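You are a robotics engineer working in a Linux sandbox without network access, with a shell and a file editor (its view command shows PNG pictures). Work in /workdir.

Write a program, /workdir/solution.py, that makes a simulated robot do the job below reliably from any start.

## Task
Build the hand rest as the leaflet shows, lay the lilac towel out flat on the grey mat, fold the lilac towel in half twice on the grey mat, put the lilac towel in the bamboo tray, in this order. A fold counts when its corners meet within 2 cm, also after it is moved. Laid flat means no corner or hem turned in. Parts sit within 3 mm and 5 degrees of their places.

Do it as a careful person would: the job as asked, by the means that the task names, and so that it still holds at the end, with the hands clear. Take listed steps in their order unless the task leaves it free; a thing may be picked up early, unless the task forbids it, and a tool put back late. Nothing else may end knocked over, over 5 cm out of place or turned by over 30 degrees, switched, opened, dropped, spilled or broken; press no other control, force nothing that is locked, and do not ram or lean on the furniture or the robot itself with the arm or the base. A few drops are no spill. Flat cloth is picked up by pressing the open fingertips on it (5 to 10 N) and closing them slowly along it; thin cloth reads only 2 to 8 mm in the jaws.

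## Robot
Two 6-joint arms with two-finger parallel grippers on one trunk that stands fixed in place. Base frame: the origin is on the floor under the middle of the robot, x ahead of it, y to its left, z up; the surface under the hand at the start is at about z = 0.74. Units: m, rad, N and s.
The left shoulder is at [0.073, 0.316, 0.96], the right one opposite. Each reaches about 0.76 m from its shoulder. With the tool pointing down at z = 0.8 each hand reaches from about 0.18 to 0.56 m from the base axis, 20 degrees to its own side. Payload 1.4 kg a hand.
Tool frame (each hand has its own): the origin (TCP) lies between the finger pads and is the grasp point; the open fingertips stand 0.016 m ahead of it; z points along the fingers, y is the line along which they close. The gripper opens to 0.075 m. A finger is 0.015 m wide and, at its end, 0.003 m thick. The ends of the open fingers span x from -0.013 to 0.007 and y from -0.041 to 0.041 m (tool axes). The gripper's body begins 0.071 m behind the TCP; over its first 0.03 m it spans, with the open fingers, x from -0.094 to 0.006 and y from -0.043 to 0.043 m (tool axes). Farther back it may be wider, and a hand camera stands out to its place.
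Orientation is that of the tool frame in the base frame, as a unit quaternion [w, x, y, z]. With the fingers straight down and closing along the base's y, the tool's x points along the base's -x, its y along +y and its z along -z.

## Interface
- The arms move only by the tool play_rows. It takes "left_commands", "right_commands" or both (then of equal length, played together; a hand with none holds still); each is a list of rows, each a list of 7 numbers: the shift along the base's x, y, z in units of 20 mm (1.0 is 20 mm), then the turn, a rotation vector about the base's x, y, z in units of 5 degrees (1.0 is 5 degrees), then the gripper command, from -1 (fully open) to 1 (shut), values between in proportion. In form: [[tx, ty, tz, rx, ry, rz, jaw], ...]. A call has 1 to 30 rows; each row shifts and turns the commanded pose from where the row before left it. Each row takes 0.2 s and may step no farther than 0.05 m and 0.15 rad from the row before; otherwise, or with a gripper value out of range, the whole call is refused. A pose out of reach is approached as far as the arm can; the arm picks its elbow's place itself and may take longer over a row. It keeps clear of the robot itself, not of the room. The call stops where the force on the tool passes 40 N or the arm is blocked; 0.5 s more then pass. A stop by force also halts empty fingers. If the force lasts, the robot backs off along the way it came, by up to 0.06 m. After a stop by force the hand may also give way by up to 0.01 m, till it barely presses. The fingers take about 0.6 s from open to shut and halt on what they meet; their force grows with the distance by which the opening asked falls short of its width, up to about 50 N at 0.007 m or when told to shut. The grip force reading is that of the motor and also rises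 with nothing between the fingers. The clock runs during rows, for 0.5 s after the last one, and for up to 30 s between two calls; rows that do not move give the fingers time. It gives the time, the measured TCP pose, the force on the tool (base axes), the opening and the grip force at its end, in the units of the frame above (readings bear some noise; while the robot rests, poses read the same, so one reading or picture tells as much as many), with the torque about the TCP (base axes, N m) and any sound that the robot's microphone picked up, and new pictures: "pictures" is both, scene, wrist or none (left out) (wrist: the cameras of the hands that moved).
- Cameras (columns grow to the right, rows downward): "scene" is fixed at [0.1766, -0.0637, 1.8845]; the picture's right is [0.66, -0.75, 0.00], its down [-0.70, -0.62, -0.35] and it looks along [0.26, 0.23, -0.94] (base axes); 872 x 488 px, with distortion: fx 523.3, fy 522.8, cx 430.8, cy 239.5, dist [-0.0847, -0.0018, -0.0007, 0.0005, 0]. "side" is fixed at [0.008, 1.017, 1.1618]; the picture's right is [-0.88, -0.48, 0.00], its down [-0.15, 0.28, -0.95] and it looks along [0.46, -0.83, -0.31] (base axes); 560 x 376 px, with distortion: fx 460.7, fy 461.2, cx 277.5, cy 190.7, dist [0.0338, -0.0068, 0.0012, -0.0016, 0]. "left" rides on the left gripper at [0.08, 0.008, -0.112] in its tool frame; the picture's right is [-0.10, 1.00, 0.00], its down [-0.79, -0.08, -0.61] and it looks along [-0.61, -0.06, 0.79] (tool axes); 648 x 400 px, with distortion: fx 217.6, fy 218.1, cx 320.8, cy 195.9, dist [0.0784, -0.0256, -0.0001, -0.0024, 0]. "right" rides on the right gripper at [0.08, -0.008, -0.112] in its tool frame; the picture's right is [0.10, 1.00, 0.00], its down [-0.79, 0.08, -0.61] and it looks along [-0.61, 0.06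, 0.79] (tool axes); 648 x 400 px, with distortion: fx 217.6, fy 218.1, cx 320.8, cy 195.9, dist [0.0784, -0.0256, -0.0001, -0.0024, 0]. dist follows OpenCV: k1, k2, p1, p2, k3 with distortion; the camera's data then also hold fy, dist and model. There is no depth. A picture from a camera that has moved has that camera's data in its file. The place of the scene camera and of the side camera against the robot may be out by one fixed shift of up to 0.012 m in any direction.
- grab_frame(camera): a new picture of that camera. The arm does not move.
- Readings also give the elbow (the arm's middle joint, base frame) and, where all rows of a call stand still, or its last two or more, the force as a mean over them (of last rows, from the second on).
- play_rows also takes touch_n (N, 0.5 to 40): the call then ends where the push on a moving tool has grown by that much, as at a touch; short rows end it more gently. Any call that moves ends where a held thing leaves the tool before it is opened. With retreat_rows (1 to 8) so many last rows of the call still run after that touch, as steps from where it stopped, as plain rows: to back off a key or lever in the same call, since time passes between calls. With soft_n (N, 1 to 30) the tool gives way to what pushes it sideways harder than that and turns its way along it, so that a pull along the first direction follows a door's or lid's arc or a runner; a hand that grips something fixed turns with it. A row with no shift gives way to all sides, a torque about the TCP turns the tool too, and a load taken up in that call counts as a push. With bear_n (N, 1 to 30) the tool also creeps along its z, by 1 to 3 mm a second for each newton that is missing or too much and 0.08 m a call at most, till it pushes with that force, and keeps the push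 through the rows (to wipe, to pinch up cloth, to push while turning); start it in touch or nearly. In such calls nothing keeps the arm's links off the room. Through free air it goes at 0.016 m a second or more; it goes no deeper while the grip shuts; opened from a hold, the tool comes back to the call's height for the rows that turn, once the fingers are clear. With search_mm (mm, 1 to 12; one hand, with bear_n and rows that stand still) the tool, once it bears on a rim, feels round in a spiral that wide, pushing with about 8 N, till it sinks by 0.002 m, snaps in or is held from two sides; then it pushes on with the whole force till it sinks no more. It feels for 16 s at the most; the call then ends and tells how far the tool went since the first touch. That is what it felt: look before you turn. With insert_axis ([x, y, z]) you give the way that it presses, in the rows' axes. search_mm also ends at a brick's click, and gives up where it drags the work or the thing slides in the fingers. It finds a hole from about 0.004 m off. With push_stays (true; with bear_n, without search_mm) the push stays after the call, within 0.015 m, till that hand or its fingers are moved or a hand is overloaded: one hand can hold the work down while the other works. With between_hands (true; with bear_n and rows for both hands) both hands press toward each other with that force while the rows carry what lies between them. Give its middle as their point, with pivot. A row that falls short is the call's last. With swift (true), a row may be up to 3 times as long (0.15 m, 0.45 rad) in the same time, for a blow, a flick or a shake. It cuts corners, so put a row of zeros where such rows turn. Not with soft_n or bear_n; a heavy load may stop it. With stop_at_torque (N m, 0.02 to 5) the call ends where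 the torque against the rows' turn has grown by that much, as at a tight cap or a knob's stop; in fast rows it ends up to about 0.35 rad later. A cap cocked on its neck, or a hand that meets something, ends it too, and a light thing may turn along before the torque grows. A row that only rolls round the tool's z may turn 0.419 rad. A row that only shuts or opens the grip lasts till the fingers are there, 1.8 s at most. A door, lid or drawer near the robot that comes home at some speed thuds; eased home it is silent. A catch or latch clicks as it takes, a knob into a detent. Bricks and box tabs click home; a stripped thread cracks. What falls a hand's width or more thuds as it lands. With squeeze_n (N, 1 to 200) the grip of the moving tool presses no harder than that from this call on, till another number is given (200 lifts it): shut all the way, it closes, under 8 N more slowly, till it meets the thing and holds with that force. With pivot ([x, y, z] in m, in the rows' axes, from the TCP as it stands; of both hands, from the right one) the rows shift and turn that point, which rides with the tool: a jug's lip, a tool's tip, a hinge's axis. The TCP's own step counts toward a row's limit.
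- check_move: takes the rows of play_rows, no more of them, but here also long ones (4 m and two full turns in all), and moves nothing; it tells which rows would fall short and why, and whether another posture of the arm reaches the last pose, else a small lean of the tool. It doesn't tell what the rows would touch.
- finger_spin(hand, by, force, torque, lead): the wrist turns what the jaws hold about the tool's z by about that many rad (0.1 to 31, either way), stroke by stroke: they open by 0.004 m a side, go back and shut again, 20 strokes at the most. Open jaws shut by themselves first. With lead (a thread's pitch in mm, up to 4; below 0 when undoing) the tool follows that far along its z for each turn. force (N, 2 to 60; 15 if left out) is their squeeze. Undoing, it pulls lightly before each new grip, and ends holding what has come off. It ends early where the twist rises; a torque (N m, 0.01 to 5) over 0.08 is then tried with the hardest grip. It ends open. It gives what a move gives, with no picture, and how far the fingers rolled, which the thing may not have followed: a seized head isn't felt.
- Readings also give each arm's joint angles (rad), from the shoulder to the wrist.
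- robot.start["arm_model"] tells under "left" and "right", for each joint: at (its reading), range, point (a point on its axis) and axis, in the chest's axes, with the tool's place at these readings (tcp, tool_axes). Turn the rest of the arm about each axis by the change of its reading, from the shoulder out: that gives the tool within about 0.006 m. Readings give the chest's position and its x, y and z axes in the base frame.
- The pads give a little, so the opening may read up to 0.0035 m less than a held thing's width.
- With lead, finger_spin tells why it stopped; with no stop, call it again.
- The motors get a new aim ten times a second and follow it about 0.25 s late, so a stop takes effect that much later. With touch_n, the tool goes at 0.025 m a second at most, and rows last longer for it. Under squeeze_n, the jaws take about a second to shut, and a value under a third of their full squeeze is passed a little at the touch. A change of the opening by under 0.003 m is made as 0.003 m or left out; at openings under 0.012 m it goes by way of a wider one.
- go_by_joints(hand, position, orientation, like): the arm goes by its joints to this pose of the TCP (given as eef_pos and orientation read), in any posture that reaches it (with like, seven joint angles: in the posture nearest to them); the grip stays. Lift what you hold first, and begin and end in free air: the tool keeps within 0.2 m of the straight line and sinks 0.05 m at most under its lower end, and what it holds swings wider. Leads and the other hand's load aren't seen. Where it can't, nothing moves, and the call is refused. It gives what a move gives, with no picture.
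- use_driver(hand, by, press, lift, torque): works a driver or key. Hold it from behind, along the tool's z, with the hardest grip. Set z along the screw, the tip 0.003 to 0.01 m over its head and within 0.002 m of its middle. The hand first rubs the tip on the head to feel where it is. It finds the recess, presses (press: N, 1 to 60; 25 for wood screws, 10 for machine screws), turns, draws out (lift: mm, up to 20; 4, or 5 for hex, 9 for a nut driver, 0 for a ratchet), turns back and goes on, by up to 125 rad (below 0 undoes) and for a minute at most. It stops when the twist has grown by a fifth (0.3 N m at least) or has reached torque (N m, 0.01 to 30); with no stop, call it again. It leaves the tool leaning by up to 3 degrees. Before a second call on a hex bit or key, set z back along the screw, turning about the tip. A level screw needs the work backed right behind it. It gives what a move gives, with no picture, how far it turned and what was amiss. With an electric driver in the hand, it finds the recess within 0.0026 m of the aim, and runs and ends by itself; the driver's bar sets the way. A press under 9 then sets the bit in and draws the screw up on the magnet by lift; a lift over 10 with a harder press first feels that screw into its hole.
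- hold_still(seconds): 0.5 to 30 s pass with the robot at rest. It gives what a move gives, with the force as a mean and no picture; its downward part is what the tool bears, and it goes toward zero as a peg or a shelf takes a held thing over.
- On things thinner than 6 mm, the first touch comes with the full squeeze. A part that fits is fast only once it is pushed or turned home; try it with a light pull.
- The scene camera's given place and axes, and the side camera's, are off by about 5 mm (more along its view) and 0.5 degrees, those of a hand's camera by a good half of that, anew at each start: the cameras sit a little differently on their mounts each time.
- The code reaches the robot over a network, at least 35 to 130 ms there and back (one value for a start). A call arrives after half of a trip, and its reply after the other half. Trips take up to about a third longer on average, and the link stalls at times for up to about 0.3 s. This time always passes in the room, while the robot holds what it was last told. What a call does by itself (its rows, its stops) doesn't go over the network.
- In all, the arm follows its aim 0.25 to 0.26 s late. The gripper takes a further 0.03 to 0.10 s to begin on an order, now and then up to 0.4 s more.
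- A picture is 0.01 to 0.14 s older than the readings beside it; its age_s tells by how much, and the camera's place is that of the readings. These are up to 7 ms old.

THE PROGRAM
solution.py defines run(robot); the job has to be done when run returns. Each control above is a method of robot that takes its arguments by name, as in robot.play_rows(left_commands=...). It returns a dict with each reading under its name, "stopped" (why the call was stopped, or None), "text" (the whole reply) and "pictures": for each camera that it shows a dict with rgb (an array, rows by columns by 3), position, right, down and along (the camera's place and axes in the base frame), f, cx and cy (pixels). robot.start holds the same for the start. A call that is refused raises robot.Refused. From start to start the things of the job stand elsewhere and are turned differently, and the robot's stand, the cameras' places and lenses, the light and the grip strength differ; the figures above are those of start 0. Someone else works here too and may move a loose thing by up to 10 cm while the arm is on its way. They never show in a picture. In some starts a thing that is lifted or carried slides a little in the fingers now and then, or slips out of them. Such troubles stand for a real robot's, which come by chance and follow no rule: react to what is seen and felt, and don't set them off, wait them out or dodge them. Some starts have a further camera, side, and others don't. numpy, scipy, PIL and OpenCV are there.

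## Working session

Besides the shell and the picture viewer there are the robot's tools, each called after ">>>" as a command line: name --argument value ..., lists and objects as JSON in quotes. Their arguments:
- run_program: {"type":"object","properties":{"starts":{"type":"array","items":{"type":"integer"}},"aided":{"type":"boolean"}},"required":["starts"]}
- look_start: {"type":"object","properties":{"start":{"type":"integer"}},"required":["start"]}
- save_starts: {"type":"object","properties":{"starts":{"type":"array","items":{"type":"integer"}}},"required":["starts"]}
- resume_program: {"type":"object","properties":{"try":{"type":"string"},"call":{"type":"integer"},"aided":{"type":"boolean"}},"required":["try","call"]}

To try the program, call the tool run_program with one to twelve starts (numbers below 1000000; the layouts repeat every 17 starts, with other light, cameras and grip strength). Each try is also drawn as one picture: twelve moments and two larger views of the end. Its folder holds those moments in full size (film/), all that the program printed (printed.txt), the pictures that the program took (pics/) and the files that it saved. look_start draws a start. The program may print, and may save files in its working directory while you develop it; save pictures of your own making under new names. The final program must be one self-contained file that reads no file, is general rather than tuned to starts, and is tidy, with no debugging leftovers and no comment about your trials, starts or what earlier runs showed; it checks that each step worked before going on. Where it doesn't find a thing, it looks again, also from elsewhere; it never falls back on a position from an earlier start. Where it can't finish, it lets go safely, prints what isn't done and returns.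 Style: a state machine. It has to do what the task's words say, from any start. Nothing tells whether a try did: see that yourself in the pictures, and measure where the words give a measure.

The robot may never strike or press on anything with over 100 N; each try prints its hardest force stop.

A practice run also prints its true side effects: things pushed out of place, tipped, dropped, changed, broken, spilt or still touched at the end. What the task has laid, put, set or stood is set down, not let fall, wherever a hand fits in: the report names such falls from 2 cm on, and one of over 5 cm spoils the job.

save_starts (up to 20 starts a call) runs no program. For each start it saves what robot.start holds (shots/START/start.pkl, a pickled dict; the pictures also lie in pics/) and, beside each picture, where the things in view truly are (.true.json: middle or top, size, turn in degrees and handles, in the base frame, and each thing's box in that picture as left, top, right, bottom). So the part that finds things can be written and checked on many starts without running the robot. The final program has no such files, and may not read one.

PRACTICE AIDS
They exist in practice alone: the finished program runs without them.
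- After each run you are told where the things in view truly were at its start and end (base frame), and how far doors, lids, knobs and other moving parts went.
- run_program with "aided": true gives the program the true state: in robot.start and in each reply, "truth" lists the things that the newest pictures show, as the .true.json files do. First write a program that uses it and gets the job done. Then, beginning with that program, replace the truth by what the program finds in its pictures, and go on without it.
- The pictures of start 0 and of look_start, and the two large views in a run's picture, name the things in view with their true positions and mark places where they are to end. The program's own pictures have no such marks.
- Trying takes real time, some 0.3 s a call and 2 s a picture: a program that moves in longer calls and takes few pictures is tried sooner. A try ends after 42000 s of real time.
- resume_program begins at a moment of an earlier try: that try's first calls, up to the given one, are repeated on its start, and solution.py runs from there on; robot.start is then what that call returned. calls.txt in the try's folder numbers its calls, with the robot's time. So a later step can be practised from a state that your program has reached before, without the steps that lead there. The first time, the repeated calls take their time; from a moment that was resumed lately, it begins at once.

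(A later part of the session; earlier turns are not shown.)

>>> run_program --starts '[136,137,138,139,140,141,142,144,146,148,151,152]' --aided true

```text
start 136: the program ran to its end; ended at 498 s after 330 calls; force stops 0; side effects: none; picture: runs/092_start136/film.png
truly, at the start (base frame, m): hand rest foot middle [0.501, 0.342, 0.75], turned -159.0 degrees; wrist cushion middle [0.499, 0.481, 0.76], turned -3.0 degrees; gold post middle [0.276, 0.423, 0.772], turned 84.0 degrees; gold post middle [0.305, 0.332, 0.772], turned -16.0 degrees; gold post middle [0.288, 0.472, 0.772], turned -135.0 degrees; lilac towel middle [0.339, -0.218, 0.76], its own corners [[0.403, -0.126, 0.743], [0.368, -0.259, 0.743], [0.385, -0.331, 0.743], [0.221, -0.157, 0.749]], 36% lying open; grey mat top [0.412, 0.1, 0.741], turned -90.0 degrees; tray top [0.577, -0.23, 0.745], turned -90.0 degrees; bamboo tray middle [0.577, -0.23, 0.752], turned -90.0 degrees
truly, at the end (base frame, m): hand rest foot middle [0.39, 0.593, 0.749], turned -144.0 degrees; wrist cushion middle [0.39, 0.593, 0.821], turned 36.0 degrees; gold post middle [0.39, 0.593, 0.779], turned 96.0 degrees; gold post middle [0.332, 0.552, 0.779], turned 21.0 degrees; gold post middle [0.446, 0.634, 0.779], turned -131.0 degrees; lilac towel middle [0.334, 0.086, 0.749], its own corners [[0.266, -0.052, 0.758], [0.269, -0.065, 0.744], [0.257, 0.223, 0.746], [0.251, 0.224, 0.76]], 48% lying open; grey mat top [0.412, 0.1, 0.741], turned -90.0 degrees; tray top [0.577, -0.23, 0.745], turned -90.0 degrees

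start 137: the program ran to its end; ended at 1527 s after 979 calls; force stops 0; side effects: none; picture: runs/092_start137/film.png
truly, at the start (base frame, m): hand rest foot middle [0.505, 0.261, 0.75], turned -171.0 degrees; wrist cushion middle [0.525, 0.435, 0.76], turned 7.0 degrees; gold post middle [0.376, 0.37, 0.772], turned -170.0 degrees; gold post middle [0.597, 0.348, 0.772], turned 2.0 degrees; gold post middle [0.32, 0.334, 0.772], turned 140.0 degrees; lilac towel middle [0.421, -0.288, 0.761], its own corners [[0.495, -0.207, 0.743], [0.45, -0.32, 0.742], [0.476, -0.394, 0.754], [0.302, -0.215, 0.749]], 32% lying open; grey mat top [0.512, 0.05, 0.741], turned -90.0 degrees; tray top [0.677, -0.28, 0.745], turned -90.0 degrees
truly, at the end (base frame, m): hand rest foot middle [0.438, 0.531, 0.749], turned -156.0 degrees; wrist cushion middle [0.44, 0.532, 0.821], turned 24.0 degrees; gold post middle [0.503, 0.559, 0.779], turned 118.0 degrees; gold post middle [0.375, 0.503, 0.779], turned 30.0 degrees; gold post middle [0.439, 0.531, 0.779], turned 129.0 degrees; lilac towel middle [0.691, -0.274, 0.757], its own corners [[0.621, -0.206, 0.748], [0.628, -0.208, 0.766], [0.631, -0.195, 0.758], [0.626, -0.191, 0.751]], 28% lying open; grey mat top [0.512, 0.05, 0.741], turned -90.0 degrees; tray top [0.677, -0.28, 0.745], turned -90.0 degrees

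start 138: the program ran to its end; ended at 1899 s after 1160 calls; force stops 0; side effects: none; picture: runs/092_start138/film.png
truly, at the start (base frame, m): hand rest foot middle [0.381, 0.238, 0.749], turned 84.0 degrees; wrist cushion middle [0.63, 0.198, 0.76], turned 3.0 degrees; gold post middle [0.485, 0.31, 0.772], turned -2.0 degrees; gold post middle [0.636, 0.278, 0.772], turned -178.0 degrees; gold post middle [0.346, 0.414, 0.772], turned -141.0 degrees; lilac towel middle [0.43, -0.365, 0.759], its own corners [[0.523, -0.297, 0.743], [0.468, -0.412, 0.743], [0.462, -0.482, 0.745], [0.324, -0.272, 0.749]], 36% lying open; grey mat top [0.512, -0.05, 0.741], turned -90.0 degrees; tray top [0.677, -0.38, 0.745], turned -90.0 degrees
truly, at the end (base frame, m): hand rest foot middle [0.398, 0.348, 0.749], turned 54.0 degrees; wrist cushion middle [0.399, 0.349, 0.821], turned 54.0 degrees; gold post middle [0.44, 0.404, 0.779], turned 12.0 degrees; gold post middle [0.398, 0.348, 0.779], turned -168.0 degrees; gold post middle [0.357, 0.292, 0.779], turned -165.0 degrees; lilac towel middle [0.678, -0.383, 0.757], its own corners [[0.604, -0.327, 0.748], [0.605, -0.329, 0.761], [0.613, -0.323, 0.76], [0.601, -0.323, 0.753]], 26% lying open; grey mat top [0.512, -0.05, 0.741], turned -90.0 degrees; tray top [0.677, -0.378, 0.745], turned -90.0 degrees

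start 139: the program ran to its end; ended at 2107 s after 1273 calls; force stops 0; side effects: none; picture: runs/092_start139/film.png
truly, at the start (base frame, m): hand rest foot middle [0.641, 0.435, 0.749], turned 78.0 degrees; wrist cushion middle [0.494, 0.513, 0.76], turned 64.0 degrees; gold post middle [0.383, 0.397, 0.772], turned -6.0 degrees; gold post middle [0.342, 0.414, 0.772], turned 12.0 degrees; gold post middle [0.388, 0.564, 0.772], turned -144.0 degrees; lilac towel middle [0.442, -0.239, 0.759], its own corners [[0.511, -0.144, 0.743], [0.48, -0.274, 0.743], [0.515, -0.323, 0.746], [0.297, -0.2, 0.75]], 35% lying open; grey mat top [0.512, 0.1, 0.741], turned -90.0 degrees; tray top [0.677, -0.23, 0.745], turned -90.0 degrees
truly, at the end (base frame, m): hand rest foot middle [0.473, 0.47, 0.749], turned 169.0 degrees; wrist cushion middle [0.473, 0.47, 0.821], turned -11.0 degrees; gold post middle [0.542, 0.457, 0.779], turned -98.0 degrees; gold post middle [0.403, 0.483, 0.779], turned 18.0 degrees; gold post middle [0.472, 0.47, 0.779], turned -162.0 degrees; lilac towel middle [0.696, -0.225, 0.758], its own corners [[0.624, -0.16, 0.758], [0.638, -0.16, 0.748], [0.63, -0.162, 0.775], [0.636, -0.166, 0.749]], 27% lying open; grey mat top [0.512, 0.1, 0.741], turned -90.0 degrees; tray top [0.677, -0.23, 0.745], turned -90.0 degrees

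start 140: the program ran to its end; ended at 1180 s after 755 calls; force stops 0; side effects: none; picture: runs/092_start140/film.png
truly, at the start (base frame, m): hand rest foot middle [0.438, 0.254, 0.749], turned 3.0 degrees; wrist cushion middle [0.497, 0.426, 0.76], turned 62.0 degrees; gold post middle [0.285, 0.263, 0.772], turned -144.0 degrees; gold post middle [0.32, 0.411, 0.772], turned -6.0 degrees; gold post middle [0.262, 0.48, 0.772], turned 33.0 degrees; lilac towel middle [0.353, -0.375, 0.76], its own corners [[0.427, -0.286, 0.743], [0.387, -0.411, 0.743], [0.424, -0.462, 0.746], [0.212, -0.331, 0.751]], 34% lying open; grey mat top [0.412, 0.0, 0.741], turned -90.0 degrees; tray top [0.577, -0.33, 0.745], turned -90.0 degrees
truly, at the end (base frame, m): hand rest foot middle [0.433, 0.518, 0.749], turned 63.0 degrees; wrist cushion middle [0.433, 0.518, 0.821], turned 63.0 degrees; gold post middle [0.402, 0.455, 0.779], turned -110.0 degrees; gold post middle [0.464, 0.58, 0.779], turned 5.0 degrees; gold post middle [0.433, 0.518, 0.779], turned 21.0 degrees; lilac towel middle [0.587, -0.332, 0.758], its own corners [[0.522, -0.294, 0.748], [0.515, -0.287, 0.748], [0.514, -0.27, 0.757], [0.512, -0.279, 0.782]], 25% lying open; grey mat top [0.412, 0.0, 0.741], turned -90.0 degrees; tray top [0.577, -0.33, 0.745], turned -90.0 degrees

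start 141: the program ran to its end; ended at 1410 s after 845 calls; force stops 0; side effects: none; picture: runs/092_start141/film.png
truly, at the start (base frame, m): hand rest foot middle [0.508, 0.223, 0.75], turned -34.0 degrees; wrist cushion middle [0.545, 0.417, 0.76], turned 38.0 degrees; gold post middle [0.297, 0.236, 0.772], turned -71.0 degrees; gold post middle [0.324, 0.344, 0.772], turned -22.0 degrees; gold post middle [0.38, 0.306, 0.772], turned 90.0 degrees; lilac towel middle [0.369, -0.29, 0.759], its own corners [[0.456, -0.215, 0.743], [0.41, -0.335, 0.743], [0.414, -0.399, 0.747], [0.248, -0.214, 0.748]], 35% lying open; grey mat top [0.462, 0.0, 0.741], turned -90.0 degrees; tray top [0.627, -0.33, 0.745], turned -90.0 degrees
truly, at the end (base frame, m): hand rest foot middle [0.413, 0.481, 0.749], turned 26.0 degrees; wrist cushion middle [0.414, 0.482, 0.821], turned 26.0 degrees; gold post middle [0.35, 0.45, 0.779], turned -27.0 degrees; gold post middle [0.477, 0.512, 0.779], turned -2.0 degrees; gold post middle [0.414, 0.481, 0.779], turned 117.0 degrees; lilac towel middle [0.625, -0.33, 0.758], its own corners [[0.554, -0.286, 0.748], [0.553, -0.275, 0.749], [0.561, -0.268, 0.753], [0.556, -0.277, 0.775]], 26% lying open; grey mat top [0.462, 0.0, 0.741], turned -90.0 degrees; tray top [0.627, -0.33, 0.745], turned -90.0 degrees

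start 142: the program ran to its end; ended at 1713 s after 1083 calls; force stops 0; side effects: none; picture: runs/092_start142/film.png
truly, at the start (base frame, m): hand rest foot middle [0.553, 0.252, 0.75], turned 123.0 degrees; wrist cushion middle [0.565, 0.485, 0.76], turned 18.0 degrees; gold post middle [0.395, 0.343, 0.772], turned 165.0 degrees; gold post middle [0.336, 0.367, 0.772], turned -79.0 degrees; gold post middle [0.376, 0.445, 0.772], turned 54.0 degrees; lilac towel middle [0.381, -0.246, 0.76], its own corners [[0.458, -0.172, 0.744], [0.412, -0.275, 0.742], [0.43, -0.348, 0.749], [0.272, -0.162, 0.749]], 32% lying open; grey mat top [0.462, 0.05, 0.741], turned -90.0 degrees; tray top [0.627, -0.28, 0.745], turned -90.0 degrees
truly, at the end (base frame, m): hand rest foot middle [0.38, 0.567, 0.749], turned -147.0 degrees; wrist cushion middle [0.38, 0.568, 0.821], turned 33.0 degrees; gold post middle [0.321, 0.529, 0.779], turned -160.0 degrees; gold post middle [0.38, 0.567, 0.779], turned -55.0 degrees; gold post middle [0.439, 0.606, 0.779], turned 68.0 degrees; lilac towel middle [0.636, -0.275, 0.758], its own corners [[0.569, -0.229, 0.748], [0.57, -0.212, 0.748], [0.572, -0.204, 0.76], [0.574, -0.215, 0.778]], 25% lying open; grey mat top [0.462, 0.05, 0.741], turned -90.0 degrees; tray top [0.627, -0.28, 0.745], turned -90.0 degrees

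start 144: the program ran to its end; ended at 1326 s after 816 calls; force stops 0; side effects: none; picture: runs/092_start144/film.png
truly, at the start (base frame, m): hand rest foot middle [0.546, 0.151, 0.75], turned -97.0 degrees; wrist cushion middle [0.565, 0.325, 0.76], turned 173.0 degrees; gold post middle [0.353, 0.402, 0.772], turned -68.0 degrees; gold post middle [0.61, 0.404, 0.772], turned 33.0 degrees; gold post middle [0.43, 0.191, 0.772], turned 13.0 degrees; lilac towel middle [0.386, -0.367, 0.76], its own corners [[0.453, -0.279, 0.743], [0.421, -0.407, 0.743], [0.447, -0.472, 0.743], [0.269, -0.305, 0.749]], 33% lying open; grey mat top [0.462, -0.05, 0.741], turned -90.0 degrees; tray top [0.627, -0.38, 0.745], turned -90.0 degrees
truly, at the end (base frame, m): hand rest foot middle [0.433, 0.491, 0.749], turned -37.0 degrees; wrist cushion middle [0.433, 0.492, 0.821], turned 143.0 degrees; gold post middle [0.488, 0.449, 0.779], turned -68.0 degrees; gold post middle [0.377, 0.534, 0.779], turned 43.0 degrees; gold post middle [0.432, 0.492, 0.779], turned 8.0 degrees; lilac towel middle [0.631, -0.376, 0.758], its own corners [[0.559, -0.326, 0.748], [0.557, -0.308, 0.756], [0.563, -0.306, 0.762], [0.565, -0.321, 0.789]], 26% lying open; grey mat top [0.462, -0.05, 0.741], turned -90.0 degrees; tray top [0.627, -0.379, 0.745], turned -90.0 degrees

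start 146: the program ran to its end; ended at 1666 s after 1033 calls; force stops 0; side effects: none; picture: runs/092_start146/film.png
truly, at the start (base frame, m): hand rest foot middle [0.406, 0.179, 0.75], turned -71.0 degrees; wrist cushion middle [0.452, 0.402, 0.76], turned 105.0 degrees; gold post middle [0.28, 0.196, 0.772], turned -83.0 degrees; gold post middle [0.315, 0.314, 0.772], turned 177.0 degrees; gold post middle [0.269, 0.285, 0.772], turned -50.0 degrees; lilac towel middle [0.335, -0.423, 0.76], its own corners [[0.387, -0.315, 0.743], [0.398, -0.442, 0.743], [0.424, -0.491, 0.746], [0.201, -0.398, 0.749]], 32% lying open; grey mat top [0.412, -0.05, 0.741], turned -90.0 degrees; tray top [0.577, -0.38, 0.745], turned -90.0 degrees; bamboo tray middle [0.577, -0.38, 0.752], turned -90.0 degrees
truly, at the end (base frame, m): hand rest foot middle [0.422, 0.237, 0.749], turned -1.0 degrees; wrist cushion middle [0.422, 0.236, 0.821], turned 179.0 degrees; gold post middle [0.422, 0.236, 0.779], turned -68.0 degrees; gold post middle [0.491, 0.236, 0.779], turned 166.0 degrees; gold post middle [0.352, 0.237, 0.779], turned -59.0 degrees; lilac towel middle [0.582, -0.388, 0.757], its own corners [[0.507, -0.327, 0.76], [0.506, -0.326, 0.753], [0.507, -0.332, 0.748], [0.505, -0.331, 0.765]], 26% lying open; grey mat top [0.412, -0.05, 0.741], turned -90.0 degrees; tray top [0.577, -0.38, 0.745], turned -90.0 degrees

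start 148: the program ran to its end; ended at 1315 s after 824 calls; force stops 0; side effects: none; picture: runs/092_start148/film.png
truly, at the start (base frame, m): hand rest foot middle [0.419, 0.344, 0.749], turned 5.0 degrees; wrist cushion middle [0.409, 0.523, 0.76], turned 23.0 degrees; gold post middle [0.406, 0.256, 0.772], turned -168.0 degrees; gold post middle [0.286, 0.349, 0.772], turned -92.0 degrees; gold post middle [0.505, 0.264, 0.772], turned 27.0 degrees; lilac towel middle [0.383, -0.278, 0.759], its own corners [[0.479, -0.212, 0.745], [0.421, -0.321, 0.743], [0.403, -0.403, 0.743], [0.287, -0.179, 0.75]], 36% lying open; grey mat top [0.462, 0.05, 0.741], turned -90.0 degrees; tray top [0.627, -0.28, 0.745], turned -90.0 degrees; bamboo tray middle [0.627, -0.28, 0.752], turned -90.0 degrees
truly, at the end (base frame, m): hand rest foot middle [0.436, 0.423, 0.749], turned 20.0 degrees; wrist cushion middle [0.436, 0.424, 0.821], turned 20.0 degrees; gold post middle [0.502, 0.447, 0.779], turned -142.0 degrees; gold post middle [0.436, 0.423, 0.779], turned -87.0 degrees; gold post middle [0.37, 0.399, 0.779], turned 50.0 degrees; lilac towel middle [0.623, -0.285, 0.757], its own corners [[0.546, -0.225, 0.748], [0.551, -0.221, 0.752], [0.554, -0.215, 0.757], [0.541, -0.237, 0.76]], 26% lying open; grey mat top [0.462, 0.05, 0.741], turned -90.0 degrees; tray top [0.627, -0.28, 0.745], turned -90.0 degrees

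start 151: the program ran to its end; ended at 1439 s after 873 calls; force stops 0; side effects: none; picture: runs/092_start151/film.png
truly, at the start (base frame, m): hand rest foot middle [0.577, 0.367, 0.75], turned 45.0 degrees; wrist cushion middle [0.411, 0.507, 0.76], turned 1.0 degrees; gold post middle [0.421, 0.426, 0.772], turned -106.0 degrees; gold post middle [0.339, 0.568, 0.772], turned 125.0 degrees; gold post middle [0.347, 0.389, 0.772], turned -55.0 degrees; lilac towel middle [0.451, -0.23, 0.761], its own corners [[0.549, -0.17, 0.743], [0.489, -0.274, 0.743], [0.484, -0.34, 0.75], [0.357, -0.132, 0.75]], 30% lying open; grey mat top [0.512, 0.15, 0.741], turned -90.0 degrees; tray top [0.677, -0.18, 0.745], turned -90.0 degrees
truly, at the end (base frame, m): hand rest foot middle [0.45, 0.508, 0.749], turned 135.0 degrees; wrist cushion middle [0.451, 0.508, 0.821], turned -45.0 degrees; gold post middle [0.4, 0.557, 0.779], turned -88.0 degrees; gold post middle [0.499, 0.459, 0.779], turned 137.0 degrees; gold post middle [0.45, 0.508, 0.779], turned -44.0 degrees; lilac towel middle [0.489, 0.116, 0.745], its own corners [[0.34, 0.268, 0.75], [0.332, -0.014, 0.747], [0.628, -0.04, 0.744], [0.631, 0.258, 0.744]], 98% lying open; grey mat top [0.512, 0.15, 0.741], turned -90.0 degrees; tray top [0.677, -0.18, 0.745], turned -90.0 degrees

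start 152: the program ran to its end; ended at 1381 s after 898 calls; force stops 0; side effects: none; picture: runs/092_start152/film.png
truly, at the start (base frame, m): hand rest foot middle [0.55, 0.405, 0.749], turned -6.0 degrees; wrist cushion middle [0.522, 0.624, 0.76], turned -84.0 degrees; gold post middle [0.317, 0.486, 0.772], turned 125.0 degrees; gold post middle [0.415, 0.543, 0.772], turned -125.0 degrees; gold post middle [0.361, 0.43, 0.772], turned -21.0 degrees; lilac towel middle [0.385, -0.184, 0.76], its own corners [[0.463, -0.1, 0.743], [0.417, -0.221, 0.742], [0.448, -0.274, 0.746], [0.255, -0.127, 0.749]], 34% lying open; grey mat top [0.462, 0.15, 0.741], turned -90.0 degrees; tray top [0.627, -0.18, 0.745], turned -90.0 degrees
truly, at the end (base frame, m): hand rest foot middle [0.357, 0.62, 0.749], turned 39.0 degrees; wrist cushion middle [0.358, 0.62, 0.821], turned -140.0 degrees; gold post middle [0.358, 0.62, 0.779], turned 136.0 degrees; gold post middle [0.411, 0.665, 0.779], turned 175.0 degrees; gold post middle [0.303, 0.575, 0.779], turned 3.0 degrees; lilac towel middle [0.621, -0.18, 0.757], its own corners [[0.546, -0.129, 0.777], [0.546, -0.13, 0.748], [0.548, -0.118, 0.749], [0.542, -0.116, 0.756]], 26% lying open; grey mat top [0.462, 0.15, 0.741], turned -90.0 degrees; tray top [0.627, -0.18, 0.745], turned -90.0 degrees
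```

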